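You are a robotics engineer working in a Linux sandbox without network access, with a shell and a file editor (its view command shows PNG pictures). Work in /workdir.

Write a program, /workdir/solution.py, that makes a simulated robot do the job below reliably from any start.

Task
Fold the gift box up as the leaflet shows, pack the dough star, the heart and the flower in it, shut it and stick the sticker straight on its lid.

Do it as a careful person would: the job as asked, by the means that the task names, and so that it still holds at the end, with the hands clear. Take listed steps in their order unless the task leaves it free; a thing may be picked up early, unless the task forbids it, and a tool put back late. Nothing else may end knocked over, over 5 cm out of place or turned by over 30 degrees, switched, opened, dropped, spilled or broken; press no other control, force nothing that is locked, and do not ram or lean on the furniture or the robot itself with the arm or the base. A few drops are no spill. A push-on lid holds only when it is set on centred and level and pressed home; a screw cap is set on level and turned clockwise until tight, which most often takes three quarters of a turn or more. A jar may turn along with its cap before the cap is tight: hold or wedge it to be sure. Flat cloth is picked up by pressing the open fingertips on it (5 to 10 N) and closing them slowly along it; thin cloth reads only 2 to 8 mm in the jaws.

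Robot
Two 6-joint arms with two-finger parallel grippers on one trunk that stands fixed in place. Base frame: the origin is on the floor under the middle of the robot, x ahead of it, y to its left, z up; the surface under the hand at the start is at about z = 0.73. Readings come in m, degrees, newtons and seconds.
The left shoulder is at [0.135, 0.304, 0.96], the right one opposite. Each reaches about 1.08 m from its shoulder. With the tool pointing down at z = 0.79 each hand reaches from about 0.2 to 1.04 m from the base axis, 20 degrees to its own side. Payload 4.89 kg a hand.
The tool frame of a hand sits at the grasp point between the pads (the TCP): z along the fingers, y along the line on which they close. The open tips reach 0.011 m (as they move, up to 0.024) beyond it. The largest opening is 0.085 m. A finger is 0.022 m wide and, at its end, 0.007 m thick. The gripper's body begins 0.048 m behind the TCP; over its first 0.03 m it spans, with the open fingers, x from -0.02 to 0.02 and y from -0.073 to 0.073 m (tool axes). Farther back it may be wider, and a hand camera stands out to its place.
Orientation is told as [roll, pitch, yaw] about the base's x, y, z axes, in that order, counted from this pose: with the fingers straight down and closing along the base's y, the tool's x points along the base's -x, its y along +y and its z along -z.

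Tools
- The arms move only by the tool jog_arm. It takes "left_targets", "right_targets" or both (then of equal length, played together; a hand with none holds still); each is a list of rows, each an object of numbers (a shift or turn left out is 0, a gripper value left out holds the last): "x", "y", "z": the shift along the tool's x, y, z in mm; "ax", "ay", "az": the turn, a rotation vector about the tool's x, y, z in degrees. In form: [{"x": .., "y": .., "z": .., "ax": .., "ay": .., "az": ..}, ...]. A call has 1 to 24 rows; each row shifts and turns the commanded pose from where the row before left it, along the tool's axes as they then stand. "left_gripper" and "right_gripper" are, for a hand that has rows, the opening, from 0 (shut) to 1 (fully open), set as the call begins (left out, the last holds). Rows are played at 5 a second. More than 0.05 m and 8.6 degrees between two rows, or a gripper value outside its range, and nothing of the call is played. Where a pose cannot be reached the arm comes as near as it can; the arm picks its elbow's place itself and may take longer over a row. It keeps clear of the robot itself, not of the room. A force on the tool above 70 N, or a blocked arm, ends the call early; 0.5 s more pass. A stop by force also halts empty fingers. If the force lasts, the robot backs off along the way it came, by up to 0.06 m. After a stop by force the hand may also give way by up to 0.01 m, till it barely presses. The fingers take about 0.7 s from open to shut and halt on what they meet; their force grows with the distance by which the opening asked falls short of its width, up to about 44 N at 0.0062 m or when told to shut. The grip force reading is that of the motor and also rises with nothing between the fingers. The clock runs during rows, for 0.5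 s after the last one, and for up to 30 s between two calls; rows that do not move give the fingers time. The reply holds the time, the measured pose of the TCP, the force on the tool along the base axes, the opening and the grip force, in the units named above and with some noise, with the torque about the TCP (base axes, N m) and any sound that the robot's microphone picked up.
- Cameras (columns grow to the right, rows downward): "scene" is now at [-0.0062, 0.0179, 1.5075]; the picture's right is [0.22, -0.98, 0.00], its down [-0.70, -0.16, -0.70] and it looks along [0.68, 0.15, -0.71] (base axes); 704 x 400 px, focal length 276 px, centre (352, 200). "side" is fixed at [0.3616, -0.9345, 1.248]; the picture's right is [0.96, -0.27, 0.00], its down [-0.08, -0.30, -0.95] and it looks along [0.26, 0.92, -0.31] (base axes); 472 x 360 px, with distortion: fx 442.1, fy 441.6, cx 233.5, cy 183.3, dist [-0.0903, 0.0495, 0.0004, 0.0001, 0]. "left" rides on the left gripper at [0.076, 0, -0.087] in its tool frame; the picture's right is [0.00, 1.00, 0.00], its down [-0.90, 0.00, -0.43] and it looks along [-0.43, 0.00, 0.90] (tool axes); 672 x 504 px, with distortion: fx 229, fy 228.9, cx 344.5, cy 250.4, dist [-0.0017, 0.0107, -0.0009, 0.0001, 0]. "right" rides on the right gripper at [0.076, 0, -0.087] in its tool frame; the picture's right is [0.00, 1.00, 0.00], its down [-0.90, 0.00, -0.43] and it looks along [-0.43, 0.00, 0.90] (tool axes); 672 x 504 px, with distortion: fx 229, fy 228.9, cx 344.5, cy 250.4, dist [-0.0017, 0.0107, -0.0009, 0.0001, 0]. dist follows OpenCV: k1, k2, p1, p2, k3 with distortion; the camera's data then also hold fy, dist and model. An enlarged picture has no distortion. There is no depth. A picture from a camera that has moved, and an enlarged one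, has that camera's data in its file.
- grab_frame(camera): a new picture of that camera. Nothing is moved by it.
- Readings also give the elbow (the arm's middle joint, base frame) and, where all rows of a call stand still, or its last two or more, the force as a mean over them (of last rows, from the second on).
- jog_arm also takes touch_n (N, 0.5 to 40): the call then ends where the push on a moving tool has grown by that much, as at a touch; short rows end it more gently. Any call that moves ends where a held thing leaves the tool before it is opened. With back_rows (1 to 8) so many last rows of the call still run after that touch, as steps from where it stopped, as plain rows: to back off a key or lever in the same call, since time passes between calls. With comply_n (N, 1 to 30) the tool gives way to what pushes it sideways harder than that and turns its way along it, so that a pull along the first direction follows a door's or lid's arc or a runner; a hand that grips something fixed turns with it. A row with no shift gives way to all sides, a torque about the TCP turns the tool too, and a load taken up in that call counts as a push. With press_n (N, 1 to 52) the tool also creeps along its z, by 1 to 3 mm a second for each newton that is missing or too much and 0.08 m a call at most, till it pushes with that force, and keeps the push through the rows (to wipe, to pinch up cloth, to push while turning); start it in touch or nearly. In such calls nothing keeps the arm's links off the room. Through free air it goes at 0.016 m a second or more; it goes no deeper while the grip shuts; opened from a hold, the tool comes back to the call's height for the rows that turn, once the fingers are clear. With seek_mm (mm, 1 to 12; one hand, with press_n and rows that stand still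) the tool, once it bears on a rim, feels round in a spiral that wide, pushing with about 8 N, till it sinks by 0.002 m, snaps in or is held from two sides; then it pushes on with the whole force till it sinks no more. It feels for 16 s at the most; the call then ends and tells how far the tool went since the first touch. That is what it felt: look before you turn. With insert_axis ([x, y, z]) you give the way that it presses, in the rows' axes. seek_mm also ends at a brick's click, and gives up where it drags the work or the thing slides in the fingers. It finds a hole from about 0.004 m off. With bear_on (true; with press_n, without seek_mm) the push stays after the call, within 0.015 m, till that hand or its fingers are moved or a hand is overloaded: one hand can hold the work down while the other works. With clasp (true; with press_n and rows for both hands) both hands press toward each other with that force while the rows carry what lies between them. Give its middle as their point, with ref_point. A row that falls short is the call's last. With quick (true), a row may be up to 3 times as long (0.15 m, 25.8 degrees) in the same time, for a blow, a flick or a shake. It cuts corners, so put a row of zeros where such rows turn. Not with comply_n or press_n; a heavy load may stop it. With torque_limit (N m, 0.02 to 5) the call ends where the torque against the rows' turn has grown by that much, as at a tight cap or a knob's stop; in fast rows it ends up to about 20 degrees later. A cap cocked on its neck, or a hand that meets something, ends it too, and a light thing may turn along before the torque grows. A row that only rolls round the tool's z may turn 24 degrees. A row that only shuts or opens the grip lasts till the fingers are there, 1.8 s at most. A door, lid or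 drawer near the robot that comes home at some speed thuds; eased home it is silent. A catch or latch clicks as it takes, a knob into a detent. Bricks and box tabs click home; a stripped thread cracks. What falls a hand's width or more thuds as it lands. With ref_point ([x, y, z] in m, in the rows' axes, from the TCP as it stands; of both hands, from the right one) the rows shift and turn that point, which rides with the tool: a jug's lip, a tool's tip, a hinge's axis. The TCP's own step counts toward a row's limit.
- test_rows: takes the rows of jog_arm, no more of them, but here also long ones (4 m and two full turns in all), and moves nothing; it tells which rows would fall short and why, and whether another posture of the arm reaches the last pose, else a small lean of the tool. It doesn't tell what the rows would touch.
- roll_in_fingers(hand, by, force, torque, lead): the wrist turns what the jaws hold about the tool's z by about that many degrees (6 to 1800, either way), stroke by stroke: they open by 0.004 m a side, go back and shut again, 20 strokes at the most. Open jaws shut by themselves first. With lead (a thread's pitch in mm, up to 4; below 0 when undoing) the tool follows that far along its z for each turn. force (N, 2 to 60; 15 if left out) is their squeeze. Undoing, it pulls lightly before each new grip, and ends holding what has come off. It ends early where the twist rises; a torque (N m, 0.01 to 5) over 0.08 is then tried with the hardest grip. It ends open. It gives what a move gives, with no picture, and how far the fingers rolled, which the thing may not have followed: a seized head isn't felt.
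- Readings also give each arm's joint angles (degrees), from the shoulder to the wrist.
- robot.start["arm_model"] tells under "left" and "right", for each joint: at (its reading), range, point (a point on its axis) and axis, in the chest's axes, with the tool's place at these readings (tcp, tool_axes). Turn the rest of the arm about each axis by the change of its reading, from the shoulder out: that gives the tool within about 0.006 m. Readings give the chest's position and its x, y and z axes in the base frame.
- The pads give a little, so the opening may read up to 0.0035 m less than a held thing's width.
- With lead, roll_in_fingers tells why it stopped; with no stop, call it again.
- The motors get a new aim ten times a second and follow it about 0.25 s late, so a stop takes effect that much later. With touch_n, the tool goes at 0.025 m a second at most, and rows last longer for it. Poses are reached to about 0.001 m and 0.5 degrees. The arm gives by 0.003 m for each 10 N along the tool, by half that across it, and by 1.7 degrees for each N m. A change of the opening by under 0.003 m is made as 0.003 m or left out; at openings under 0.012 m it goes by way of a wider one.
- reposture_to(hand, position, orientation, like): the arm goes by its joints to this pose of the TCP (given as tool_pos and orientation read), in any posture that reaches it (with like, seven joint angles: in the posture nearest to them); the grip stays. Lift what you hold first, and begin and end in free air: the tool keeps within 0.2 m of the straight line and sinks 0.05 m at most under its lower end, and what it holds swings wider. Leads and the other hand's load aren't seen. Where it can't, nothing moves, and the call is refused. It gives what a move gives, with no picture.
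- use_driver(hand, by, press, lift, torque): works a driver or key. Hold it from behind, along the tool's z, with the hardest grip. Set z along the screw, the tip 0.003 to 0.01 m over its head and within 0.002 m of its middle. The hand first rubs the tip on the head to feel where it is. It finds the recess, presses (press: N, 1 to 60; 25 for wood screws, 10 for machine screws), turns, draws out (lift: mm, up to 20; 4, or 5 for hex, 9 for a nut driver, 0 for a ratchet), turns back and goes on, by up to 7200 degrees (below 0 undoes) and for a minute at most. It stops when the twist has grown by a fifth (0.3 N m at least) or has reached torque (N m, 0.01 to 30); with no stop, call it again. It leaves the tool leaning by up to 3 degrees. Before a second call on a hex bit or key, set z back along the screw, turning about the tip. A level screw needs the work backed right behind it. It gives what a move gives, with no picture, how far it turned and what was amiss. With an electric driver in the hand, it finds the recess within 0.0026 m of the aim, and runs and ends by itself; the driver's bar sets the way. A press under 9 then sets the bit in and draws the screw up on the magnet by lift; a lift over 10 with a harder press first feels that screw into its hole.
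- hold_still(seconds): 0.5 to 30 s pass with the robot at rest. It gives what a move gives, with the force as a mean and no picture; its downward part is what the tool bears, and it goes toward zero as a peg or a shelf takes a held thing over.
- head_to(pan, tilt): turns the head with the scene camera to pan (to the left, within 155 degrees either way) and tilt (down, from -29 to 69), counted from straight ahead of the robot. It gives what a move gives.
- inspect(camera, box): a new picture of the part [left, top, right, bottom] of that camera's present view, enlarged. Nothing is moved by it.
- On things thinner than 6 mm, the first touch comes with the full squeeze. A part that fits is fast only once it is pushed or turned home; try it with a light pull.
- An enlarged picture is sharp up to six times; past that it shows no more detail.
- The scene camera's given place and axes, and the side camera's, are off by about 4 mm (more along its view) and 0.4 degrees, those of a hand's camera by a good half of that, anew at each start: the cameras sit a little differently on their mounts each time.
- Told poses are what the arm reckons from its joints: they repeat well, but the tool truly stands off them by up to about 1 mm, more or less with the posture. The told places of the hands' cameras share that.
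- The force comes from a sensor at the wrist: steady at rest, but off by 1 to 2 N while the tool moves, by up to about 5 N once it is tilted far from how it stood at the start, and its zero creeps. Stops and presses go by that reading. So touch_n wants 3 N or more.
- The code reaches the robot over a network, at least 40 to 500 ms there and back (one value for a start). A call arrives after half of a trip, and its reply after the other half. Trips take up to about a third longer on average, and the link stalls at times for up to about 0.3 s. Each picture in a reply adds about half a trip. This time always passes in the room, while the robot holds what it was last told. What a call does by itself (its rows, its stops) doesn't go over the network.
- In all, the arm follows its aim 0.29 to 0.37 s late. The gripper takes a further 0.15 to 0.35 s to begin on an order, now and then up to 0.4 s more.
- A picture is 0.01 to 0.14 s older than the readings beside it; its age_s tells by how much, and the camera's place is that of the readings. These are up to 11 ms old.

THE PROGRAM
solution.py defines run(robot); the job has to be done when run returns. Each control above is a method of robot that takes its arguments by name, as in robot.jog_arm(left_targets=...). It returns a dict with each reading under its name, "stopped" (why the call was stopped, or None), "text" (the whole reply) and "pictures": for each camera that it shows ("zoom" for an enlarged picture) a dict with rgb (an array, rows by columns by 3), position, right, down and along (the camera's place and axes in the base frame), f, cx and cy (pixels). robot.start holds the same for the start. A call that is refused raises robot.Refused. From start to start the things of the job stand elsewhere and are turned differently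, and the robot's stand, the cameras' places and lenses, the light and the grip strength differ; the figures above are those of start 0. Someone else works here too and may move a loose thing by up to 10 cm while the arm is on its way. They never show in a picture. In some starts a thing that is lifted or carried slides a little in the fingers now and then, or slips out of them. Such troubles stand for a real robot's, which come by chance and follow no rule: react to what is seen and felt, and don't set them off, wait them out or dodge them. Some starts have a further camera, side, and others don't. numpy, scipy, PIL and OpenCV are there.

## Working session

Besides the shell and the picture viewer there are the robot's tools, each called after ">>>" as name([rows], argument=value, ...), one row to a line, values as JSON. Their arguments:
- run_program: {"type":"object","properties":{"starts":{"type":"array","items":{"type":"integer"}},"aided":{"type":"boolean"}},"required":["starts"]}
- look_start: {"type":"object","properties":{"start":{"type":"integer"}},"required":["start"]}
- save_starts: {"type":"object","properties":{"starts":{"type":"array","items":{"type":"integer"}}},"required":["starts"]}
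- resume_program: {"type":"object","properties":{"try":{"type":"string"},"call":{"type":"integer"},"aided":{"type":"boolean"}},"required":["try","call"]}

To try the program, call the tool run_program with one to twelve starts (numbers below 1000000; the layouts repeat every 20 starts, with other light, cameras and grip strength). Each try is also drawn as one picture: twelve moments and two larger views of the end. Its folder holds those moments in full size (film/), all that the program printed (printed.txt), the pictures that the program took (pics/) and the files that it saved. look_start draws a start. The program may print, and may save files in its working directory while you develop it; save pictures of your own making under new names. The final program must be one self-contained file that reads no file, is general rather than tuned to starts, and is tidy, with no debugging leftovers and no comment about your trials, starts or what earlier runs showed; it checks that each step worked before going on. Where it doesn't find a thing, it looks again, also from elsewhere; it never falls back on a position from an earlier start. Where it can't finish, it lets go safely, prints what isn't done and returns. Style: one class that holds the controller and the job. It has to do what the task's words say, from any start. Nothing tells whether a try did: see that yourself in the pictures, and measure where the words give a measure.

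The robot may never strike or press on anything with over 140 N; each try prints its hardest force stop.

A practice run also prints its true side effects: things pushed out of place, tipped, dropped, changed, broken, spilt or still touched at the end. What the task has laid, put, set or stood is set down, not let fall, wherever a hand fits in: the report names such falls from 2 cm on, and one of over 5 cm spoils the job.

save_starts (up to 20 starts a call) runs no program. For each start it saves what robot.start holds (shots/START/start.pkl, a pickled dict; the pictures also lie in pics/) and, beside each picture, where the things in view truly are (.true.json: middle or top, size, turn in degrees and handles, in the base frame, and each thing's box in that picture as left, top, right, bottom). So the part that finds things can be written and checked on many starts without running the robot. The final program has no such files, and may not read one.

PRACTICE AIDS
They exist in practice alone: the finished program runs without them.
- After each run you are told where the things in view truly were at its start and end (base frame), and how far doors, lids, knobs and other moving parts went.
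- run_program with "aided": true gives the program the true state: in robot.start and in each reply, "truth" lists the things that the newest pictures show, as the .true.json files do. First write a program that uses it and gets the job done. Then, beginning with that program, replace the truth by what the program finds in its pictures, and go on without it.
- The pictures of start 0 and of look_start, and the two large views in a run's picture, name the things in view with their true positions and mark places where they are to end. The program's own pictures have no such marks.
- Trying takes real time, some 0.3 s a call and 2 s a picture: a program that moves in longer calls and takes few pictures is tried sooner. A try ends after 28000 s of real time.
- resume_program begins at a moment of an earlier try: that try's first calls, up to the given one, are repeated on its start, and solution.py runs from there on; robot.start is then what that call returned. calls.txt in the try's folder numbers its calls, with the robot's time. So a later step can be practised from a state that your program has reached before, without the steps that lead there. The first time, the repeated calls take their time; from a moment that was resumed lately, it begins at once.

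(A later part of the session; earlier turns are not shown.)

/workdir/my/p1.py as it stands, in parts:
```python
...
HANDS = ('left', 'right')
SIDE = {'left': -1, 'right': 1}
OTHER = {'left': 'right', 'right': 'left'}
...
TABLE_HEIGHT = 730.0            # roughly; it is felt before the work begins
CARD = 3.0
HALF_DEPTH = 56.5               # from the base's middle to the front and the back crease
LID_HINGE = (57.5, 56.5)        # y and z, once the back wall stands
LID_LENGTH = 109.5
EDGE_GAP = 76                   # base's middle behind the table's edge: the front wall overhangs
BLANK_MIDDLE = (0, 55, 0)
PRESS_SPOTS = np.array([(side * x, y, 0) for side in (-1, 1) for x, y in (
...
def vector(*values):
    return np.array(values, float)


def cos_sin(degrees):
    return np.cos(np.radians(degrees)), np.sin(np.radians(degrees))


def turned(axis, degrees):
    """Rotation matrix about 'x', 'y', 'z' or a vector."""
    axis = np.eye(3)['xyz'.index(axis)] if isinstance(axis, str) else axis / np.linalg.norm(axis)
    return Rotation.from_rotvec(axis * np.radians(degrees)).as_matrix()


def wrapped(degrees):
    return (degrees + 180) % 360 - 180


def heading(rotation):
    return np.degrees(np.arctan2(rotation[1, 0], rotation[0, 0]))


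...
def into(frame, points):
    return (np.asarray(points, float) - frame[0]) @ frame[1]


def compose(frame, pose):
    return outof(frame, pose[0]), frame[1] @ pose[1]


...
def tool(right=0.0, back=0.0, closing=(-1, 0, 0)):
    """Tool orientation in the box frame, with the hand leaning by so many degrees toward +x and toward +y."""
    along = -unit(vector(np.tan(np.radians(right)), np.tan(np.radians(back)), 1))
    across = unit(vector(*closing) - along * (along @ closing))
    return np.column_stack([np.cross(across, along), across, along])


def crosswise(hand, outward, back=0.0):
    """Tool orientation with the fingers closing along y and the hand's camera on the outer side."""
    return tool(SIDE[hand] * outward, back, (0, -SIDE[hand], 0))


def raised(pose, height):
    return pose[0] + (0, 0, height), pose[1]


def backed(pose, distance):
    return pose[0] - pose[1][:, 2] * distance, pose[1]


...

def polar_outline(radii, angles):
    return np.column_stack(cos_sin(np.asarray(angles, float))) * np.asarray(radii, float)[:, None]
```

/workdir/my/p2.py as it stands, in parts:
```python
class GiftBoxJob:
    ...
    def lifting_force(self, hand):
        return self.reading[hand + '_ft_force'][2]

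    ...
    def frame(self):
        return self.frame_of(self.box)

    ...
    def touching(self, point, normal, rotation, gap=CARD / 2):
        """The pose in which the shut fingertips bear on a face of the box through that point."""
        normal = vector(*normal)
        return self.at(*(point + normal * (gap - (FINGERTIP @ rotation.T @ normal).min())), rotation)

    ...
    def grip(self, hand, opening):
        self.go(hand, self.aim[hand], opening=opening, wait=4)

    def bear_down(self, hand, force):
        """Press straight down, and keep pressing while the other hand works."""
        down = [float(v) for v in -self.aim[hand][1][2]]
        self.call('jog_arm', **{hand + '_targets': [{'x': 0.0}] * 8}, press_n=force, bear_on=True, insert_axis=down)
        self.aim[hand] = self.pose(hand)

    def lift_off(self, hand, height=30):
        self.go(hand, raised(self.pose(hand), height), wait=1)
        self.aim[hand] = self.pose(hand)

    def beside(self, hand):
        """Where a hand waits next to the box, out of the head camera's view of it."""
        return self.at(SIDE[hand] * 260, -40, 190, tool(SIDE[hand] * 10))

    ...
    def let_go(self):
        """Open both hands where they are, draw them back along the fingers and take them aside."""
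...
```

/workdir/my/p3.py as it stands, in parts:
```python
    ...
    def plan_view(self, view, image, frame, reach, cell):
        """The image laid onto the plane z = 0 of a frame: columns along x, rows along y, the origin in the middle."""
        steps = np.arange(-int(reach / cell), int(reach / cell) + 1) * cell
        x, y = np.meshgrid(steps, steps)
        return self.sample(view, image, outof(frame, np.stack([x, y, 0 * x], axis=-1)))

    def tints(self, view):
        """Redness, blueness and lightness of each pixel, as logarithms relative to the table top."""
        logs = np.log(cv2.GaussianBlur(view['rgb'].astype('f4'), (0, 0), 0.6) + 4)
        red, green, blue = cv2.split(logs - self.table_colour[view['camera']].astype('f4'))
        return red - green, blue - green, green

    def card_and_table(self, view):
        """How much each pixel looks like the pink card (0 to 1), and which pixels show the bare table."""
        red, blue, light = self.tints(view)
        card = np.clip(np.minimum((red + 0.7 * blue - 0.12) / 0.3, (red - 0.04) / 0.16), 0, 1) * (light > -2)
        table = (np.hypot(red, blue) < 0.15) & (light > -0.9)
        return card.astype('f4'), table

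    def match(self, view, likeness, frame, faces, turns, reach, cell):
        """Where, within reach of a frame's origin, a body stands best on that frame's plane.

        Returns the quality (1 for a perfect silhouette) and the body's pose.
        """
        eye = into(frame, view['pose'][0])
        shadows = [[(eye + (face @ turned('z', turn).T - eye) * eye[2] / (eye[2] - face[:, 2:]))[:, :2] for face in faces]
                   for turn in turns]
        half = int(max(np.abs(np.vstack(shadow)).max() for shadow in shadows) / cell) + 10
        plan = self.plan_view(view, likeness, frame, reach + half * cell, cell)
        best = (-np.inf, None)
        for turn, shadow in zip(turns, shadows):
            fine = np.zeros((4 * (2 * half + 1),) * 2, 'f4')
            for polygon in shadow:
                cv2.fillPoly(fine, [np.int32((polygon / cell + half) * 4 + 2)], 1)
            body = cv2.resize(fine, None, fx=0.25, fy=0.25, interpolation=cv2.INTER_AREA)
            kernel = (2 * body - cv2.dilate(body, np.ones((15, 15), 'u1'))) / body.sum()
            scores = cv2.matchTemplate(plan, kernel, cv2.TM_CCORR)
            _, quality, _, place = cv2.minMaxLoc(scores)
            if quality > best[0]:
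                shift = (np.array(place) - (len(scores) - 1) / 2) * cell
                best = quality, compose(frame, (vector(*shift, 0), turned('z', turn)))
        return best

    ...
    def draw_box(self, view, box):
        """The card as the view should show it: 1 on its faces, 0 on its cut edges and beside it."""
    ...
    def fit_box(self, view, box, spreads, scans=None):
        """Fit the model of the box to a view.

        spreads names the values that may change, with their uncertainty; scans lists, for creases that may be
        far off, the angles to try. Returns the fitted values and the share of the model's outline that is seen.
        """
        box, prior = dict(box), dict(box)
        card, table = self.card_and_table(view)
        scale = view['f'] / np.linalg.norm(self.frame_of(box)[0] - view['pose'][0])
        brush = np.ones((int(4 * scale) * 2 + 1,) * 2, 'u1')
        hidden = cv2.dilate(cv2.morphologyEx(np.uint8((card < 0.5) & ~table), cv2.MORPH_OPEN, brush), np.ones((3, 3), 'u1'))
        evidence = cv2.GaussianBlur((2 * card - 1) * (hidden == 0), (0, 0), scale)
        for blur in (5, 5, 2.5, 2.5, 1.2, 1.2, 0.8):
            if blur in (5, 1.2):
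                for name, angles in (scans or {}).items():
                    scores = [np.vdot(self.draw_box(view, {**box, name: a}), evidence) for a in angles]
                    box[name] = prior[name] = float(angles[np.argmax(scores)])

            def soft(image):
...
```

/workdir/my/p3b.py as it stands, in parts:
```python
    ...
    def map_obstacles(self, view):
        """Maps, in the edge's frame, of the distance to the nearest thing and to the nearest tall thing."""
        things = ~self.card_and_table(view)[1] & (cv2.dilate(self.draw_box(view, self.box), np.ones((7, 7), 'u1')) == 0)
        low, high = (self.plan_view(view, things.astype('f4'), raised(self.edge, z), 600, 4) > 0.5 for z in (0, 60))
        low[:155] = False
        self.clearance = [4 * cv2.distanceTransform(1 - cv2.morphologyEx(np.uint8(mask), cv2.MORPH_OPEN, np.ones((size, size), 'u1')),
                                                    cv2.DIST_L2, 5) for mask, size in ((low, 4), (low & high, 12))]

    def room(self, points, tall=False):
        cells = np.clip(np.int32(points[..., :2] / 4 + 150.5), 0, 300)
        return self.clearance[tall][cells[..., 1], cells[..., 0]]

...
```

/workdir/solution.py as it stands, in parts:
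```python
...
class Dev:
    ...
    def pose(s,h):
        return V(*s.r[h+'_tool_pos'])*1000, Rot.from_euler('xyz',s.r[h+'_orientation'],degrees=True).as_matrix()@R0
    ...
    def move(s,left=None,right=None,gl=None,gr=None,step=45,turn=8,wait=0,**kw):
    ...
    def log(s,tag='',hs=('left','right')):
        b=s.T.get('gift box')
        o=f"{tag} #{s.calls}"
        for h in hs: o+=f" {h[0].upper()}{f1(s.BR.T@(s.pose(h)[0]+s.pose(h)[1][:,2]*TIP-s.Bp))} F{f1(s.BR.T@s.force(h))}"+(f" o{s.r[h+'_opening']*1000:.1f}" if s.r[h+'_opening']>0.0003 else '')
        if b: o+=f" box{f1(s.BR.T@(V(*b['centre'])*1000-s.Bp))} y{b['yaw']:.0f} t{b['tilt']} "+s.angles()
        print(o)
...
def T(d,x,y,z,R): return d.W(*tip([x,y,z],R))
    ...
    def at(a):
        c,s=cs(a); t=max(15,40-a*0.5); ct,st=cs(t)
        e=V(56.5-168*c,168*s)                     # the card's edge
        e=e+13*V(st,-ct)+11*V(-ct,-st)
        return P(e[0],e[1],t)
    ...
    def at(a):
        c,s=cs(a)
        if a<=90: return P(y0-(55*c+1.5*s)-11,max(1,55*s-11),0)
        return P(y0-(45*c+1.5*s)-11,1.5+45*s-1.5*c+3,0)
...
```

View /workdir/my/a.png

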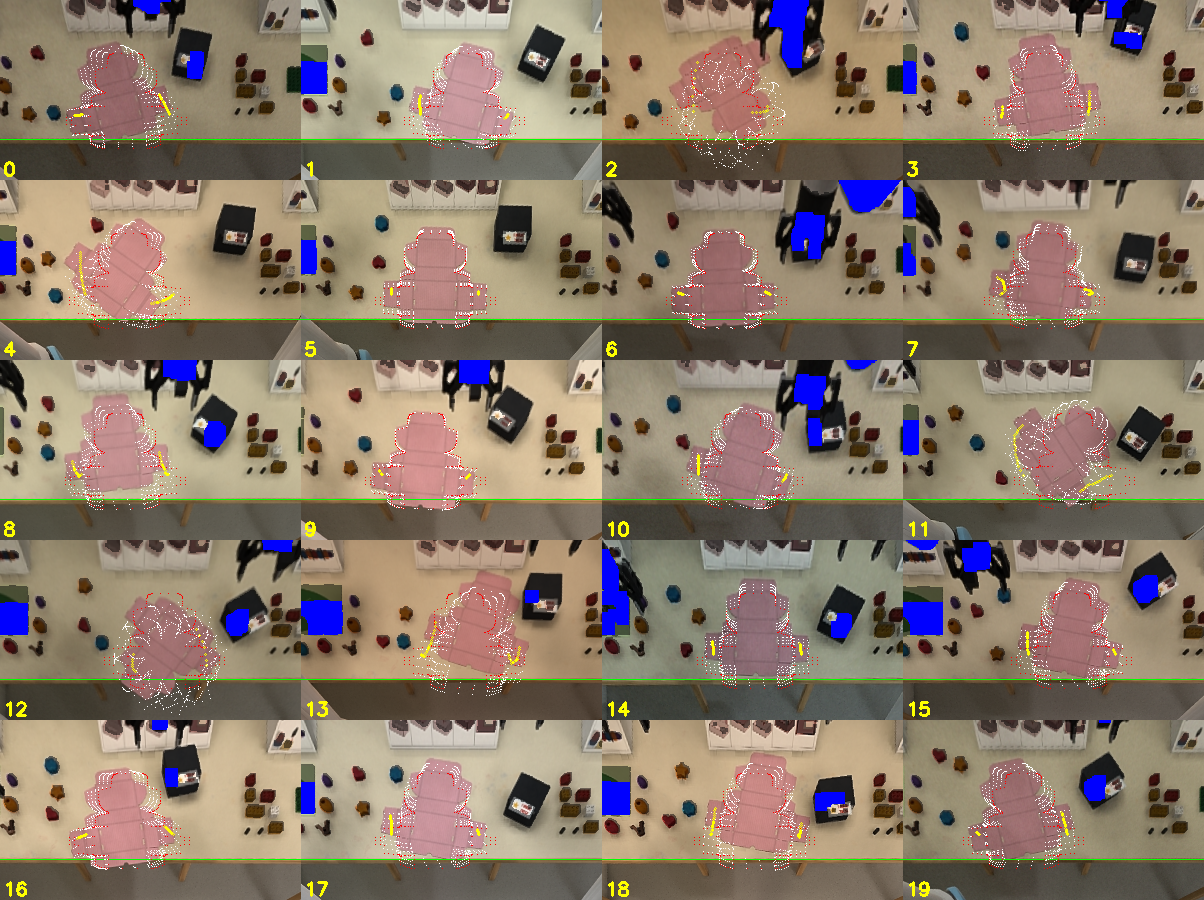

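```bash
cd /workdir && python3 - <<'E'
s=open('my/p3.py').read()
s=s.replace("(red + 0.7 * blue - 0.12) / 0.3","(red + 0.7 * blue - 0.08) / 0.25")
open('my/p3.py','w').write(s)
s=open('my/p3b.py').read()
a=s.index("        things = ~self"); b=s.index("    def room(")
s=s[:a]+'''        things = ~self.card_and_table(view)[1] & (cv2.dilate(self.draw_box(view, self.box), square(7)) == 0)
        low = np.uint8(self.plan_view(view, things.astype('f4'), self.edge, 600, 4) > 0.5)
        dark = self.darkness(view)
        foot, top = (cv2.morphologyEx(np.uint8(self.plan_view(view, dark, raised(self.edge, z), 600, 4) > 0.5),
                                      cv2.MORPH_CLOSE, square(23)) for z in (0, FEEDER_HEIGHT))
        self.clearance = []
        for mask, size in ((low, 4), (foot & top, 13)):
            mask[:155] = 0
            free = 1 - cv2.morphologyEx(mask, cv2.MORPH_OPEN, square(size))
            self.clearance.append(4 * cv2.distanceTransform(free, cv2.DIST_L2, 5))

'''+s[b:]
open('my/p3b.py','w').write(s)
s=open('my/p3.py').read()
s=s.replace('''    def match(self''','''    def darkness(self, view):
        """1 where a pixel is as black as the sticker's feeder."""
        red, blue, light = self.tints(view)
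        return ((light < -0.9) & (red < 0.3)).astype('f4')

    def match(self''')
s=s.replace("np.ones((15, 15), 'u1')","square(15)").replace("np.ones((3, 3), 'u1')","square(3)").replace("np.ones((int(4 * scale) * 2 + 1,) * 2, 'u1')","square(int(4 * scale) * 2 + 1)")
open('my/p3.py','w').write(s)
s=open('my/p1.py').read()
s=s.replace('''def polar_outline(''','''def square(size):
    return np.ones((size, size), 'u1')


def polar_outline(''').replace("CARD = 3.0\n","FEEDER_HEIGHT = 75.0\nCARD = 3.0\n")
open('my/p1.py','w').write(s)
E
cat > my/p5.py <<'E'

    # ------------------------------------------------------------------ folding the box

    def until(self, done, action, what):
        """Carry out an action and look at the result, again if need be."""
        for attempt in range(3):
            try:
                action(attempt)
            except RuntimeError as trouble:
                print(f'{what}: {trouble}')
                self.let_go()
            if done():
                return
        raise RuntimeError(f'{what} did not work')

    def folded(self, creases):
        """Look at creases, given with the least angle that each has to have."""
        self.look_at_box({name: (-10, 130) for name in creases})
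        return all(self.box[name] >= angle for name, angle in creases.items())

    def start_back_crease(self, attempt):
        """Hold the back wall down and lift the base by its overhang, so that the lid end comes off the table."""
        def finger(y, z, lean):
            return self.at(25, y, z, tool(15, -lean))

        def under_edge(angle):
            (cos, sin), lean = cos_sin(angle), max(15, 40 - angle / 2)
            lean_cos, lean_sin = cos_sin(lean)
            return finger(HALF_DEPTH - 168 * cos + 13 * lean_sin - 11 * lean_cos, 168 * sin - 13 * lean_cos - 11 * lean_sin, lean)

        presser = crosswise('left', 22, 15)
        self.move({'left': [self.at(-60, 78, 150, presser)] + [self.at(-15, 78, z, presser) for z in (60, 30, 10)],
                   'right': [self.at(120, -150, 150, tool(15, -30)), finger(-150, 80, 40), finger(-140, -5, 40), finger(-114, -20, 40)]},
                  dict.fromkeys(HANDS, 0))
        self.bear_down('left', 30)
        self.go('right', *map(under_edge, (0, 5, 10, 17, 25)), step=15)
        self.go('right', *map(under_edge, (35, 45, 55, 64, 50, 40, 30, 20)), finger(-150, 40, 30))
        self.lift_off('left')
        self.move({'left': [self.at(-40, 50, 130, crosswise('left', 30)), self.at(-240, -20, 190, crosswise('left', 30))],
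                   'right': [finger(-170, 80, 30), self.at(220, -130, 150, tool(15, -20))]})

    def fold_front(self, attempt):
        """Hold the base down, lift the front wall from below and lay it over well past upright."""
        def finger(y, z, lean):
            return self.at(24, y, z, tool(25, -lean))

        def on_wall(angle):
            cos, sin = cos_sin(angle)
            if angle <= 90:
                return finger(-HALF_DEPTH - 55 * cos - 1.5 * sin - 11, 55 * sin - 11, 0)
            return finger(-HALF_DEPTH - 45 * cos - 1.5 * sin - 11, 4.5 + 45 * sin - 1.5 * cos, 0)

        presser = crosswise('left', 30)
        self.move({'left': [self.at(-60, 15, 110, presser)] + [self.at(-22, 15, z, presser) for z in (45, 20, 10)],
                   'right': [finger(-160, 80, 35), finger(-140, -10, 35), finger(-125, -20, 35)]}, dict.fromkeys(HANDS, 0))
        self.bear_down('left', 30)
        self.go('right', finger(-116, -20, 35), finger(-107, -8, 35), finger(-102, 5, 35), finger(-98, 20, 30), step=8)
        self.go('right', finger(-92, 28, 20), finger(-86, 34, 10), *map(on_wall, (85, *np.linspace(90, 144, 8))), wait=2)
        self.call('hold_still', seconds=5 + 5 * attempt)
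        self.go('right', *map(on_wall, np.linspace(130, 70, 5)), finger(-100, 120, 0))
        self.lift_off('left')
        self.move({'left': [self.at(-60, 15, 110, presser), self.at(-240, -20, 190, presser)], 'right': [self.beside('right')]})

    def fold_back(self, attempt):
        """Hold the left wall down, pass a finger under the lid, and lay the back wall over well past upright."""
        def behind_lid(angle, x=54, radius=183, lean=45):
            cos, sin = cos_sin(angle)
            gap = 1.5 + 11 * sin + (36 * cos if cos > 0 else -7 * cos_sin(lean)[1] * cos)
            return self.at(x, HALF_DEPTH + radius * cos + gap * sin, 1.5 + radius * sin - gap * cos, tool(lean))

        def on_wall(angle):
            cos, sin = cos_sin(angle)
            return self.at(5, HALF_DEPTH + 40 * cos + 1.5 * sin + 11, 1.5 + 40 * sin - 1.5 * cos, tool())

        start = min(self.box['back'], 100) if self.box['back'] > 30 else 17
        entry = [behind_lid(start, 90), behind_lid(start)]
        if start == 17:
            entry = [self.at(160, 240, 130, tool(45)), self.at(110, 240, 45, tool(45)), *entry]
        else:
            entry = [behind_lid(start - 12, 170), behind_lid(start - 12), behind_lid(start)]
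        presser = crosswise('left', 30)
        self.move({'left': [self.at(-130, -15, z, presser) for z in (110, 40, 12)],
                   'right': [self.at(190, 0, 170, tool(45)), entry[0]]}, {'left': 34, 'right': 0})
        self.bear_down('left', 22)
        self.go('right', *entry[1:], *(behind_lid(angle) for angle in range(30, 121, 10) if angle > start))
        self.go('right', behind_lid(122, 45, 140, 35), behind_lid(125, 30, 100, 22), behind_lid(128, 15, 65, 10), on_wall(132), step=25)
        goal = on_wall(150 + 2 * attempt)
        self.go('right', on_wall(140), wait=2)
        for _ in range(7):
            self.go('right', raised(goal, -0.3 * max(0, self.lifting_force('right'))), wait=2)
            if self.pose('right')[0][2] < goal[0][2] + 0.7:
                break
        self.call('hold_still', seconds=20)
        self.go('right', on_wall(140), on_wall(130), *(behind_lid(angle, 15, radius, 10) for angle, radius in (
            (125, 65), (120, 100), (110, 150), (100, 190), (85, 190), (70, 190), (70, 260))))
        self.lift_off('left')
        self.move({'left': [self.at(-180, -15, 120, presser), self.at(-260, -40, 190, presser)],
                   'right': [self.at(230, 120, 270, tool(10)), self.beside('right')]})

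    def hold_box(self, hand):
        """Pinch the front wall from above with this hand, and with this hand only."""
        if self.holder == hand:
            return
        self.release_box()
        pinch = self.at(SIDE[hand] * 30, -HALF_DEPTH - 1, 17, crosswise(hand, 25))
        self.go(hand, self.at(SIDE[hand] * 150, -90, 170, crosswise(hand, 25)), backed(pinch, 110), pinch, opening=47)
        self.holder = hand
        self.go(hand, pinch, opening=0, wait=5)
        if not 1.5 < self.opening(hand) < 5:
            raise RuntimeError('the front wall is not between the fingers')
        self.box['front'] = 90.0

    def release_box(self):
        hand, self.holder = self.holder, None
        if hand:
            self.grip(hand, 34)
            self.go(hand, backed(self.aim[hand], 100), self.at(SIDE[hand] * 150, -90, 170, crosswise(hand, 25)),
                    self.at(SIDE[hand] * 260, -60, 190, crosswise(hand, 15)))
            self.look_at_box()

    def fold_ears(self, hand, attempt):
        """Sweep the two ears of one side inward with a fingertip, far enough for them to stay square."""
        side = SIDE[hand]
        self.hold_box(OTHER[hand])
        for end, name, first in ((-1, 'front', -20), (1, 'back', -35)):
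            def on_ear(angle):
                (cos, sin), share = cos_sin(angle), np.clip((angle - 30) / 100, 0, 1)
                gap = 1.5 + 11 * abs(cos) + 9 * abs(sin)
                return self.at(side * (85 + 33 * cos + gap * sin), end * (57 - 33 * sin + gap * cos), 15,
                               tool(side * (45 - 15 * share), -end * 18 * share))

            if self.box[f'{hand} {name} ear'] < LEAST_EAR:
                self.go(hand, backed(on_ear(first), 130), backed(on_ear(first), 40),
                        *map(on_ear, (first, -10, 10, 30, 50, 70, 90, 110, 130, 145, 160, 170)), opening=0, wait=10)
                self.go(hand, *map(on_ear, (150, 130, 110, 90, 70)), backed(on_ear(70), 130))
        self.go(hand, self.beside(hand))

    def start_side_crease(self, hand, attempt):
        """Tip the box over onto this side's flap, which then no longer lies flat on the table."""
        holder = OTHER[hand]
        self.hold_box(holder)
        pinch = self.aim[holder]
        hinge = self.at(SIDE[hand] * 88, 0, 0, np.eye(3))
        grasp = into(hinge, pinch[0]), hinge[1].T @ pinch[1]
        angles = np.linspace(0, SIDE[hand] * (50 + 4 * attempt), 7)
        tipped = [compose(compose(hinge, (vector(0, 0, 4), turned('y', angle))), grasp) for angle in angles]
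        self.go(holder, *tipped, tipped[-1], *tipped[::-1], pinch, wait=1)

    def fold_side(self, hand, attempt):
        """Raise the side wall, roll its lining over the ears and press its two tabs into their slots."""
        def finger(reach, z, lean=0):
            return self.at(SIDE[hand] * reach, 0, z, tool(SIDE[hand] * lean))

        def under_flap(angle):
            (cos, sin), lean = cos_sin(angle), max(0, 46 - angle / 2)
            lean_cos, lean_sin = cos_sin(lean)
            return finger(88 + 115.5 * cos - 24 * lean_sin + 14 * lean_cos, max(7, 1.5 + 115.5 * sin - 24 * lean_cos - 14 * lean_sin), lean)

        def inner_finger(reach, z):
            return finger(reach + 31, z - 2.5)

        def on_lining(angle):
            (cos, sin), radius = cos_sin(angle), 37 + angle / 15
            return inner_finger(88 - radius * sin + 1.5 * cos, 56.5 + radius * cos + 1.5 * sin)

        self.hold_box(OTHER[hand])
        self.go(hand, finger(240, 100, 35), finger(225, 10, 35), *map(under_flap, (12, 20, 30, 40, 50, 60, 70, 80)), finger(145, 86), opening=0)
        self.go(hand, inner_finger(120, 86), opening=48, wait=3)
        self.go(hand, inner_finger(108, 90), inner_finger(95, 93), *map(on_lining, range(15, 91, 15)))
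        self.go(hand, inner_finger(43, 20), step=8)
        for opening, reach in ((35, 77), (24, 81), (0, 84.5)):
            self.go(hand, finger(reach, 20))
            self.grip(hand, opening)
        clicks = 0
        for z in (6, 0, -4, -8):
            clicks += self.go(hand, finger(84.5, z), wait=2).count('click')
            if clicks >= 2 or self.lifting_force(hand) > 48:
                break
        self.go(hand, finger(84.5, 14))
        self.grip(hand, 34)
        self.go(hand, finger(84.5, 100), self.beside(hand))
        self.box.update({f'{hand} wall': 90.0, f'{hand} rim': 80.0, f'{hand} lining': 100.0})

    def fold_tuck(self, attempt):
        """Pinch the upright lid through its right wing and fold the tuck flap, but not so far that it loses its spring."""
        def on_flap(angle):
            cos, sin = cos_sin(angle)
            return self.touching(vector(15, LID_HINGE[0] - 36 * sin, LID_HINGE[1] + LID_LENGTH + 36 * cos), (0, cos, sin),
                                 tool(-25, 15 - 0.15 * angle))

        self.hold_box('left')
        pinch = self.at(53, LID_HINGE[0], LID_HINGE[1] + 72, crosswise('right', 55))
        self.go('right', backed(pinch, 150), backed(pinch, 90), pinch, opening=43)
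        self.go('right', pinch, opening=0, wait=5)
        if not 1.5 < self.opening('right') < 5:
            raise RuntimeError('the lid is not between the fingers')
        self.holder = None
        self.grip('left', 34)
        self.go('left', backed(self.aim['left'], 90))
        self.go('left', self.at(-60, -50, 250, tool(-25, 15)), raised(on_flap(-20), 50),
                *map(on_flap, (-20, 0, 15, 30, 50, 70, 90, 110, 130 + 5 * attempt)), opening=0, wait=2)
        self.go('left', *map(on_flap, (110, 90, 70, 50)), raised(on_flap(50), 50), self.at(-200, -20, 250, tool(-20)), self.beside('left'))
        self.grip('right', 30)
        self.go('right', backed(pinch, 150), self.at(260, -40, 200, crosswise('right', 30)))

    def fold_wing(self, hand, attempt):
        side = SIDE[hand]

        def on_wing(angle):
            cos, sin = cos_sin(angle)
            rotation = tool(side * np.interp(angle, (100, 170), (35, 22)), np.interp(angle, (0, 60, 110, 170), (15, 5, -15, -42)))
            return self.touching(vector(side * (77.5 + 34 * cos), LID_HINGE[0] - 34 * sin, LID_HINGE[1] + 36), (side * sin, cos, 0), rotation)

        self.hold_box(OTHER[hand], 0)
        self.go(hand, self.at(side * 190, -20, 200, tool(side * 35, 15)), backed(on_wing(-25), 110),
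                *map(on_wing, (-25, 0, 15, 30, 50, 70, 90, 110, 130, 150, 160, 172)), opening=0, wait=10)
        self.go(hand, *map(on_wing, (150, 130, 110, 90, 70)), backed(on_wing(70), 100), self.beside(hand))

    def fold(self, action, creases, what, *hand):
        self.until(lambda: self.folded(creases), lambda attempt: action(*hand, attempt), what)

    def steps(self):
        yield "bring the blank to the table's edge", self.place_blank
        yield 'calibrate the head camera', self.calibrate
        yield 'start the back crease', lambda: self.fold(self.start_back_crease, {'back': 12}, 'starting the back crease')
        yield 'fold the front wall', lambda: self.fold(self.fold_front, {'front': 72}, 'folding the front wall')
        yield 'fold the back wall', lambda: self.fold(self.fold_back, {'back': 80}, 'folding the back wall')
        for hand in ('right', 'left'):
            yield f'fold the {hand} ears', lambda: self.fold(self.fold_ears, {f'{hand} front ear': LEAST_EAR, f'{hand} back ear': LEAST_EAR}, 'ears', hand)
        for hand in HANDS:
            yield f'start the {hand} crease', lambda: self.fold(self.start_side_crease, {f'{hand} wall': 12}, 'side crease', hand)
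            yield f'fold the {hand} side', lambda: self.fold(self.fold_side, {f'{hand} wall': 80, f'{hand} lining': 80}, 'side', hand)
        yield 'fold the tuck', lambda: self.fold(self.fold_tuck, {'tuck': 50}, 'tuck')
        for hand in ('right', 'left'):
            yield f'fold the {hand} wing', lambda: self.fold(self.fold_wing, {f'{hand} wing': 75}, 'wing', hand)
E
python3 - <<'E'
s=open('/workdir/my/p5.py').read()
s=s.replace("def hold_box(self, hand):","def hold_box(self, hand, offset=30):").replace("pinch = self.at(SIDE[hand] * 30, -HALF","pinch = self.at(SIDE[hand] * offset, -HALF")
s=s.replace("        self.hold_box(OTHER[hand], 0)\n","        self.hold_box(OTHER[hand], 0)\n")
open('/workdir/my/p5.py','w').write(s)
s=open('/workdir/my/p1.py').read()
s=s.replace("BLANK_MIDDLE = (","LEAST_EAR = 80\nBLANK_MIDDLE = (",1)
open('/workdir/my/p1.py','w').write(s)
E
cat > my/dev.py <<'E'


# ======================= DEV HARNESS
import pickle, base64, time, traceback
np.set_printoptions(precision=1,suppress=True,linewidth=200)
def print(*a): open('log.txt','a').write(' '.join(map(str,a))+'\n')
NM={'front wall':'front','back wall':'back','lid':'lid','tuck flap':'tuck'}
for h in HANDS: NM.update({f'{h} front ear':f'{h} front ear',f'{h} back ear':f'{h} back ear',f'{h} outer wall':f'{h} wall',f'{h} wall top':f'{h} rim',f'{h} inner wall':f'{h} lining',f'{h} lid wing':f'{h} wing'})
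AB={v:(v if ' ' not in v else v[0].upper()+(v.split()[1][0]+'e' if 'ear' in v else v.split()[1][:3])) for v in NM.values()}
def f1(v): return '('+','.join(f'{x:.1f}' for x in v)+')'
class Dev(GiftBoxJob):
    def __init__(s,robot):
        s.T={}; s.fresh=set(); s.calls=0; s.np=0; s.tag=''; s.verbose=False; s.fmax=0; s.last={}
        super().__init__(robot)
    def call(s,control,**k):
        r=super().call(control,**k); s.calls+=1
        t=r.get('truth')
        if t:
            t=t.get('things',t) if isinstance(t,dict) else t
            s.fresh={e['name'] for e in t}; s.T.update({e['name']:e for e in t})
        if control=='jog_arm':
            who=sys._getframe(1)
            while who.f_code.co_name in('move','go','grip','call','lift_off'): who=who.f_back
            x=[l for l in r['text'].split('\n') if ('short' in l or 'heard' in l or 'stopped' in l) and 'force on the tool changed' not in l]
            F=max(np.linalg.norm(r[h+'_ft_force']) for h in HANDS)
            if x or s.verbose or F>42:
                print(f'   #{s.calls} {who.f_code.co_name}:{who.f_lineno}',s.hands([h for h in HANDS if h+'_targets' in k]),*[l[:150] for l in x],s.angles() if s.verbose else '')
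        if control in('inspect','grab_frame'):
            s.np+=1; pic=list(r['pictures'].values())[0]
            pickle.dump((pic,dict(s.T),s.state(),k['camera']),open(f'p{s.np:03d}_{s.tag}.pkl','wb'))
        return r
    def hands(s,hs):
        return ' '.join(f"{h[0].upper()}{f1(into(s.frame,s.pose(h)[0]))} F{f1(np.array(s.reading[h+'_ft_force'])@s.frame[1])} o{s.opening(h):.1f}" for h in hs)
    def true(s):
        b={v:s.T['gift box '+k]['now'] for k,v in NM.items() if 'gift box '+k in s.T}
        return b
    def angles(s):
        t=s.true(); o=' '.join(f'{AB[k]}={v:.0f}' for k,v in t.items() if abs(v-s.last.get(k,0))>2.5)
        s.last.update({k:v for k,v in t.items() if abs(v-s.last.get(k,0))>2.5}); return o
    def err(s):
        e=s.T.get('gift box')
        return 'err'+f1([*into(s.frame,1000*np.array(e['centre']))[:2],wrapped(e['yaw']-s.box['yaw'])]) if e else ''
    def fit_box(s,*a,**k):
        b,s.q=super().fit_box(*a,**k); return b,s.q
    def look_at_box(s,creases=None,*a,**k):
        old=s.frame; v=super().look_at_box(creases,*a,**k); t=s.true()
        print(f"  look q{s.q:.2f} mv{f1([*into(old,s.frame[0])[:2],wrapped(s.box['yaw']-heading(old[1]))])}",s.err(),' '.join(f"{AB[n]} {s.box[n]:.0f}/{t.get(n,np.nan):.0f}" for n in creases or ()),'|',s.angles())
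        return v
    def state(s): return {k:v for k,v in s.__dict__.items() if k not in('robot','reading','T','fresh','verbose','frames') and not callable(v)}|dict(frames={c:{**v,'rgb':np.zeros(v['rgb'].shape[:2]+(0,))} for c,v in s.frames.items()})
import sys,zlib
def run(robot):
    j=Dev(robot); first=0
    if STATE:
        j.__dict__.update(pickle.loads(zlib.decompress(base64.b64decode(STATE)))); first=j.index
    for i,(name,step) in enumerate(j.steps()):
        if i<first: continue
        j.index=i; j.tag=''.join(w[:4] for w in name.split() if w not in('the','fold','to'))[:12]; pickle.dump(j.state(),open(f'state{i}.pkl','wb'))
        if i>=LAST: break
        j.verbose=i in VERBOSE
        print(f"[{i}] {name} #{j.calls} t={j.reading['t']:.0f}",j.err())
        try: step()
        except (RuntimeError,robot.Refused) as e:
            print('FAILED',e); break
        except Exception:
            print(traceback.format_exc()); break
    print(f"end #{j.calls} t={j.reading['t']:.0f}",j.err())
E
cat > my/mk <<'E'
#!/usr/bin/env python3
# mk [last=N] [from=RUN:STEP] [v=1,2]  -> dev solution.py ; mk final -> real one
import sys,os,glob,pickle,zlib,base64
os.chdir('/workdir'); a=dict(x.split('=') if '=' in x else (x,1) for x in sys.argv[1:])
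src=''.join(open(f'my/{n}.py').read() for n in ('p1','p2','p3','p3b','p4','p5','p6','p7','p8') if os.path.exists(f'my/{n}.py'))
open('my/sol.py','w').write(src)
if 'final' not in a:
    st=''
    if 'from' in a:
        r,k=a['from'].split(':'); d=glob.glob(f'runs/{int(r):03d}_*')[0]; b=open(f'{d}/state{k}.pkl','rb').read()
        st=base64.b64encode(zlib.compress(b)).decode(); print('resume',os.path.basename(d),'call',pickle.loads(b)['calls'])
    src+=open('my/dev.py').read()+(open('my/x.py').read() if 'x' in a else '')+f"\nSTATE='{st}'\nLAST={a.get('last',99)}\nVERBOSE=[{a.get('v','')}]\n"
compile(src,'s','exec'); open('solution.py','w').write(src)
E
cat > my/l <<'E'
#!/bin/bash
# l [n]: logs of the last n runs ; l -r 41: that run
if [ "$1" = -r ]; then cat /workdir/runs/$(printf %03d $2)_*/log.txt; exit; fi
for d in $(ls -d /workdir/runs/* | tail -${1:-1}); do echo "== $(basename $d)"; cat $d/log.txt; done
E
chmod +x my/mk; python3 my/v2.py | cut -d' ' -f1,12- | awk '{print $1,$(NF-10),$(NF-9),$(NF-8),$(NF-7),$(NF-6),$(NF-5),$(NF-4),$(NF-3),$(NF-2)}' | paste - -; my/mk last=5; head -5 runs/039*/calls.txt
```

```text
0 14.1] to [-151.] room 0 28 route 4 58	1 -15.1] to [43.2] room 48 28 route 36 80
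2 -151.8] to [-103.3] room 26 4 route 16 14	3 9.7] to [-32.7] room 78 67 route 80 126
4 -35.5] to [-82.6] room 28 128 route 23 195	5 -1.6] to [-73.6] room 43 32 route 60 108
6 2.3] to [-128.7] room 53 28 route 71 95	7 -7.9] to [-36.8] room 28 48 route 25 91
8 5.8] to [-99.6] room 75 52 route 45 78	9 ] to [-99.9] room 39 32 route 55 60
10 -17.4] to [-117.3] room 12 20 route 12 28	11 ] to [-100.6] room 16 101 route 0 24
12 144.3] to [62.3] room 28 28 route 19 14	13 -16.3] to [50.6] room 14 20 route 14 28
14 -1.6] to [22.7] room 31 48 route 51 63	15 -11.8] to [76.2] room 33 32 route 52 105
16 ] to [-191.] room 28 28 route 28 79	17 -9.3] to [-62.5] room 40 36 route 23 93
18 -10.2] to [4.9] room 56 28 route 31 26	19 13.1] to [-117.4] room 70 32 route 60 75
1 2.4 s jog_arm
2 2.6 s grab_frame
3 2.9 s inspect
4 4.6 s jog_arm
5 6.7 s jog_arm
```

>>> run_program(starts=[2,11,12,5], aided=true)

```text
start 2: the program ran to its end; ended at 146 s after 65 calls; force stops 0; side effects: none; picture: runs/040_start2/film.png
truly, at the start (base frame, m): gift box middle [0.819, 0.128, 0.731], turned 118.0 degrees; dough star middle [0.622, 0.478, 0.739], turned -169.0 degrees; gift box inside top [0.816, 0.126, 0.733], turned 118.0 degrees; heart middle [0.855, 0.464, 0.739], turned 146.0 degrees; flower middle [0.675, 0.385, 0.739], turned -168.0 degrees; sticker middle [0.822, -0.215, 0.805], turned -61.0 degrees; gift box tuck flap middle [0.603, 0.012, 0.731], turned to -0.0 degrees (shut 90.0, open 0.0); gift box left lid wing middle [0.718, -0.037, 0.731], turned to 0.0 degrees (shut 90.0, open 0.0); gift box lid middle [0.673, 0.049, 0.731], turned to -0.0 degrees (shut 90.0, open 0.0); leg piece middle [0.679, 0.599, 0.735], turned 25.0 degrees; gift box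 right lid wing middle [0.626, 0.134, 0.731], turned to 0.0 degrees (shut 90.0, open 0.0); gift box back wall middle [0.745, 0.088, 0.731], turned to -0.0 degrees (shut 90.0, open 0.0); dough bead middle [0.76, 0.585, 0.748], turned 90.0 degrees; gift box left back ear middle [0.798, -0.007, 0.731], turned to 0.0 degrees (shut 90.0, open 0.0); dough bead middle [0.68, 0.7, 0.748], turned 90.0 degrees; black round brick middle [0.667, -0.337, 0.742], turned -92.0 degrees
truly, at the end (base frame, m): gift box middle [0.652, 0.112, 0.753], turned -92.0 degrees; dough star middle [0.622, 0.478, 0.739], turned -169.0 degrees; gift box inside top [0.656, 0.112, 0.753], turned -92.0 degrees; heart middle [0.855, 0.464, 0.739], turned 146.0 degrees; flower middle [0.675, 0.385, 0.739], turned -168.0 degrees; sticker middle [0.822, -0.215, 0.805], turned -61.0 degrees; leg piece middle [0.679, 0.599, 0.735], turned 25.0 degrees; dough bead middle [0.68, 0.7, 0.748], turned 90.0 degrees; yellow two-by-three brick middle [0.679, -0.447, 0.742], turned 90.0 degrees; black round brick middle [0.668, -0.389, 0.742], turned 90.0 degrees; dough bead middle [0.76, 0.585, 0.748], turned 90.0 degrees; dough bead middle [0.67, 0.79, 0.748], turned 90.0 degrees; white two-by-two brick middle [0.743, -0.441, 0.742], turned 90.0 degrees; black round brick middle [0.667, -0.337, 0.742], turned -92.0 degrees
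truly, parts that move: gift box tuck flap turns from 90 (shut) to 0 (open) degrees: -0 at the start, -0 to 0.5 on the way, 0.5 at the end; gift box left lid wing turns from 90 (shut) to 0 (open) degrees: 0 at the start, 0 to 0.6 on the way, 0.6 at the end; gift box lid turns from 90 (shut) to 0 (open) degrees: -0 at the start, -0 to 1 on the way, 0.6 at the end; gift box right lid wing turns from 90 (shut) to 0 (open) degrees: 0 at the start, 0 to 0.5 on the way, 0.5 at the end; gift box back wall turns from 90 (shut) to 0 (open) degrees: -0 at the start, -0 to 26.8 on the way, 21.6 at the end; gift box left back ear turns from 90 (shut) to 0 (open) degrees: 0 at the start, 0 to 1.9 on the way, 1.3 at the end; gift box front wall turns from 90 (shut) to 0 (open) degrees: 0 at the start, 0 to 5 on the way, 1.3 at the end; gift box right front ear turns from 90 (shut) to 0 (open) degrees: -0 at the start, -0 to 0.2 on the way, 0.2 at the end

start 11: the program ran to its end; ended at 115 s after 56 calls; force stops 0; side effects: none; picture: runs/040_start11/film.png
truly, at the start (base frame, m): gift box middle [0.529, 0.006, 0.731], turned -147.0 degrees; dough star middle [0.695, 0.384, 0.739], turned -159.0 degrees; gift box inside top [0.531, 0.003, 0.733], turned -147.0 degrees; heart middle [0.437, 0.209, 0.739], turned -143.0 degrees; flower middle [0.577, 0.302, 0.739], turned 152.0 degrees; sticker middle [0.535, -0.294, 0.805], turned -125.0 degrees; dough bead middle [0.56, 0.485, 0.748], turned 90.0 degrees; tail knob middle [0.66, 0.485, 0.747], turned -90.0 degrees; leg piece middle [0.479, 0.499, 0.735], turned 25.0 degrees; dough bead middle [0.48, 0.6, 0.748], turned 90.0 degrees; gift box back wall middle [0.575, -0.065, 0.731], turned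 to -0.0 degrees (shut 90.0, open 0.0); gift box lid middle [0.619, -0.134, 0.731], turned to -0.0 degrees (shut 90.0, open 0.0); gift box right back ear middle [0.482, -0.123, 0.731], turned to 0.0 degrees (shut 90.0, open 0.0); gift box right lid wing middle [0.538, -0.187, 0.731], turned to 0.0 degrees (shut 90.0, open 0.0); gift box right outer wall middle [0.431, -0.057, 0.731], turned to -0.0 degrees (shut 90.0, open 0.0); gift box left back ear middle [0.666, -0.004, 0.731], turned to 0.0 degrees (shut 90.0, open 0.0)
truly, at the end (base frame, m): gift box middle [0.442, 0.026, 0.732], turned -89.0 degrees; dough star middle [0.695, 0.384, 0.739], turned -159.0 degrees; gift box inside top [0.446, 0.026, 0.733], turned -89.0 degrees; heart middle [0.371, 0.297, 0.739], turned 180.0 degrees; flower middle [0.577, 0.302, 0.739], turned 152.0 degrees; sticker middle [0.535, -0.294, 0.805], turned -125.0 degrees; gift box right front ear middle [0.362, -0.086, 0.732], turned to 0.0 degrees (shut 90.0, open 0.0); gift box left inner wall middle [0.437, 0.203, 0.732], turned to 0.2 degrees (shut 90.0, open 0.0); gift box right inner wall middle [0.446, -0.152, 0.732], turned to 0.0 degrees (shut 90.0, open 0.0); gift box right wall top middle [0.445, -0.121, 0.732], turned to -0.0 degrees (shut 90.0, open 0.0); gift box left wall top middle [0.438, 0.172, 0.732], turned to -0.2 degrees (shut 90.0, open 0.0); gift box right outer wall middle [0.444, -0.09, 0.732], turned to 0.0 degrees (shut 90.0, open 0.0); gift box left outer wall middle [0.439, 0.142, 0.732], turned to 0.0 degrees (shut 90.0, open 0.0); gift box left front ear middle [0.356, 0.133, 0.732], turned to 0.6 degrees (shut 90.0, open 0.0); gift box left back ear middle [0.522, 0.137, 0.732], turned to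 0.1 degrees (shut 90.0, open 0.0); gift box front wall middle [0.358, 0.024, 0.732], turned to 0.0 degrees (shut 90.0, open 0.0)
truly, parts that move: gift box back wall turns from 90 (shut) to 0 (open) degrees: -0 at the start, -0 to -0 on the way, -0 at the end; gift box lid turns from 90 (shut) to 0 (open) degrees: -0 at the start, -0 to 0.1 on the way, 0 at the end; gift box right back ear turns from 90 (shut) to 0 (open) degrees: 0 at the start, 0 to 0.1 on the way, 0.1 at the end; gift box right lid wing turns from 90 (shut) to 0 (open) degrees: 0 at the start, 0 to 0.1 on the way, 0.1 at the end; gift box right outer wall turns from 90 (shut) to 0 (open) degrees: -0 at the start, -0 to -0 on the way, 0 at the end; gift box left back ear turns from 90 (shut) to 0 (open) degrees: 0 at the start, 0 to 0.1 on the way, 0.1 at the end; gift box left inner wall turns from 90 (shut) to 0 (open) degrees: 0 at the start, 0 to 0.4 on the way, 0.2 at the end; gift box right inner wall turns from 90 (shut) to 0 (open) degrees: 0 at the start, 0 to 0.3 on the way, 0 at the end

start 12: the program ran to its end; ended at 151 s after 68 calls; force stops 0; side effects: none; picture: runs/040_start12/film.png
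truly, at the start (base frame, m): gift box middle [0.632, -0.092, 0.731], turned 54.0 degrees; dough star middle [0.821, 0.26, 0.739], turned 106.0 degrees; gift box inside top [0.628, -0.09, 0.733], turned 54.0 degrees; heart middle [0.667, 0.266, 0.739], turned -159.0 degrees; flower middle [0.598, 0.192, 0.739], turned 103.0 degrees; sticker middle [0.622, -0.387, 0.805], turned -59.0 degrees; sticker feeder middle [0.673, -0.356, 0.767], turned -59.0 degrees; gift box left inner wall middle [0.526, -0.235, 0.731], turned to 0.0 degrees (shut 90.0, open 0.0); gift box left wall top middle [0.544, -0.21, 0.731], turned to 0.0 degrees (shut 90.0, open 0.0); gift box left front ear middle [0.633, -0.229, 0.731], turned to -0.0 degrees (shut 90.0, open 0.0); gift box left outer wall middle [0.563, -0.185, 0.731], turned to -0.0 degrees (shut 90.0, open 0.0); gift box left back ear middle [0.5, -0.131, 0.731], turned to 0.0 degrees (shut 90.0, open 0.0); dough bead middle [0.66, 0.435, 0.748], turned 90.0 degrees; black round brick middle [0.567, -0.487, 0.742], turned -92.0 degrees; gift box front wall middle [0.699, -0.142, 0.731], turned to 0.0 degrees (shut 90.0, open 0.0); leg piece middle [0.579, 0.449, 0.735], turned 25.0 degrees
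truly, at the end (base frame, m): gift box middle [0.548, 0.043, 0.755], turned -90.0 degrees; dough star middle [0.821, 0.26, 0.739], turned 106.0 degrees; gift box inside top [0.552, 0.043, 0.755], turned -90.0 degrees; heart middle [0.667, 0.266, 0.739], turned -159.0 degrees; flower middle [0.624, 0.211, 0.739], turned 90.0 degrees; sticker middle [0.604, -0.428, 0.805], turned -8.0 degrees; gift box right front ear middle [0.473, -0.068, 0.789], turned to 0.1 degrees (shut 90.0, open 0.0); gift box left inner wall middle [0.547, 0.22, 0.757], turned to 0.2 degrees (shut 90.0, open 0.0); gift box right inner wall middle [0.55, -0.134, 0.757], turned to 0.1 degrees (shut 90.0, open 0.0); gift box right wall top middle [0.55, -0.104, 0.756], turned to -0.1 degrees (shut 90.0, open 0.0); gift box left wall top middle [0.547, 0.19, 0.756], turned to -0.2 degrees (shut 90.0, open 0.0); gift box left front ear middle [0.472, 0.152, 0.789], turned to 0.2 degrees (shut 90.0, open 0.0); gift box right outer wall middle [0.549, -0.073, 0.755], turned to 1.2 degrees (shut 90.0, open 0.0); gift box left outer wall middle [0.547, 0.159, 0.755], turned to 1.3 degrees (shut 90.0, open 0.0); gift box front wall middle [0.472, 0.042, 0.789], turned to 1.4 degrees (shut 90.0, open 0.0); leg piece middle [0.579, 0.449, 0.735], turned 25.0 degrees
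truly, parts that move: gift box left inner wall turns from 90 (shut) to 0 (open) degrees: 0 at the start, 0 to 0.2 on the way, 0.2 at the end; gift box left wall top turns from 90 (shut) to 0 (open) degrees: 0 at the start, -0.2 to 0.7 on the way, -0.2 at the end; gift box left front ear turns from 90 (shut) to 0 (open) degrees: -0 at the start, -0 to 0.3 on the way, 0.2 at the end; gift box left outer wall turns from 90 (shut) to 0 (open) degrees: -0 at the start, -0.1 to 3 on the way, 1.3 at the end; gift box left back ear turns from 90 (shut) to 0 (open) degrees: 0 at the start, 0 to 0.3 on the way, 0.2 at the end; gift box front wall turns from 90 (shut) to 0 (open) degrees: 0 at the start, 0 to 5 on the way, 1.4 at the end; gift box lid turns from 90 (shut) to 0 (open) degrees: -0 at the start, -0 to 0.4 on the way, 0.4 at the end; gift box right lid wing turns from 90 (shut) to 0 (open) degrees: 0 at the start, 0 to 0.4 on the way, 0.4 at the end

start 5: the program ran to its end; ended at 82 s after 40 calls; force stops 0; side effects: none; picture: runs/040_start5/film.png
truly, at the start (base frame, m): gift box middle [0.457, 0.064, 0.731], turned -92.0 degrees; dough star middle [0.463, 0.375, 0.739], turned -78.0 degrees; gift box inside top [0.461, 0.064, 0.733], turned -92.0 degrees; heart middle [0.582, 0.286, 0.739], turned 91.0 degrees; flower middle [0.731, 0.275, 0.739], turned -64.0 degrees; sticker middle [0.618, -0.226, 0.805], turned -92.0 degrees; sticker feeder middle [0.678, -0.227, 0.767], turned -92.0 degrees; tail knob middle [0.66, 0.485, 0.747], turned -90.0 degrees; dough bead middle [0.56, 0.485, 0.748], turned 90.0 degrees; gift box right lid wing middle [0.622, -0.037, 0.731], turned to 0.0 degrees (shut 90.0, open 0.0); gift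 box right back ear middle [0.536, -0.047, 0.731], turned to 0.0 degrees (shut 90.0, open 0.0); leg piece middle [0.479, 0.499, 0.735], turned 25.0 degrees; gift box right inner wall middle [0.452, -0.113, 0.731], turned to 0.0 degrees (shut 90.0, open 0.0); gift box right wall top middle [0.453, -0.082, 0.731], turned to 0.0 degrees (shut 90.0, open 0.0); gift box lid middle [0.623, 0.06, 0.731], turned to -0.0 degrees (shut 90.0, open 0.0); gift box right outer wall middle [0.454, -0.052, 0.731], turned to -0.0 degrees (shut 90.0, open 0.0)
truly, at the end (base frame, m): gift box middle [0.443, 0.072, 0.732], turned -90.0 degrees; dough star middle [0.463, 0.375, 0.739], turned -78.0 degrees; gift box inside top [0.447, 0.072, 0.733], turned -90.0 degrees; heart middle [0.582, 0.286, 0.739], turned 91.0 degrees; flower middle [0.731, 0.275, 0.739], turned -64.0 degrees; sticker middle [0.618, -0.226, 0.805], turned -92.0 degrees; gift box right front ear middle [0.36, -0.037, 0.732], turned to 0.0 degrees (shut 90.0, open 0.0); gift box left inner wall middle [0.443, 0.249, 0.732], turned to 0.2 degrees (shut 90.0, open 0.0); gift box right inner wall middle [0.443, -0.105, 0.732], turned to 0.2 degrees (shut 90.0, open 0.0); gift box right wall top middle [0.443, -0.075, 0.732], turned to -0.1 degrees (shut 90.0, open 0.0); gift box left wall top middle [0.443, 0.219, 0.732], turned to -0.2 degrees (shut 90.0, open 0.0); gift box right outer wall middle [0.443, -0.044, 0.732], turned to 0.0 degrees (shut 90.0, open 0.0); gift box left outer wall middle [0.443, 0.188, 0.732], turned to 0.0 degrees (shut 90.0, open 0.0); gift box left front ear middle [0.36, 0.182, 0.732], turned to 0.0 degrees (shut 90.0, open 0.0); gift box left back ear middle [0.526, 0.182, 0.732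], turned to 0.1 degrees (shut 90.0, open 0.0); leg piece middle [0.479, 0.499, 0.735], turned 25.0 degrees
truly, parts that move: gift box right lid wing turns from 90 (shut) to 0 (open) degrees: 0 at the start, 0 to 0.1 on the way, 0.1 at the end; gift box right back ear turns from 90 (shut) to 0 (open) degrees: 0 at the start, 0 to 0.1 on the way, 0.1 at the end; gift box right inner wall turns from 90 (shut) to 0 (open) degrees: 0 at the start, 0 to 0.2 on the way, 0.2 at the end; gift box right wall top turns from 90 (shut) to 0 (open) degrees: 0 at the start, -0.2 to 0 on the way, -0.1 at the end; gift box lid turns from 90 (shut) to 0 (open) degrees: -0 at the start, -0 to 0.1 on the way, 0.1 at the end; gift box right outer wall turns from 90 (shut) to 0 (open) degrees: -0 at the start, -0 to -0 on the way, 0 at the end; gift box left inner wall turns from 90 (shut) to 0 (open) degrees: 0 at the start, 0 to 0.2 on the way, 0.2 at the end; gift box left wall top turns from 90 (shut) to 0 (open) degrees: 0 at the start, -0.2 to 0 on the way, -0.2 at the end
```

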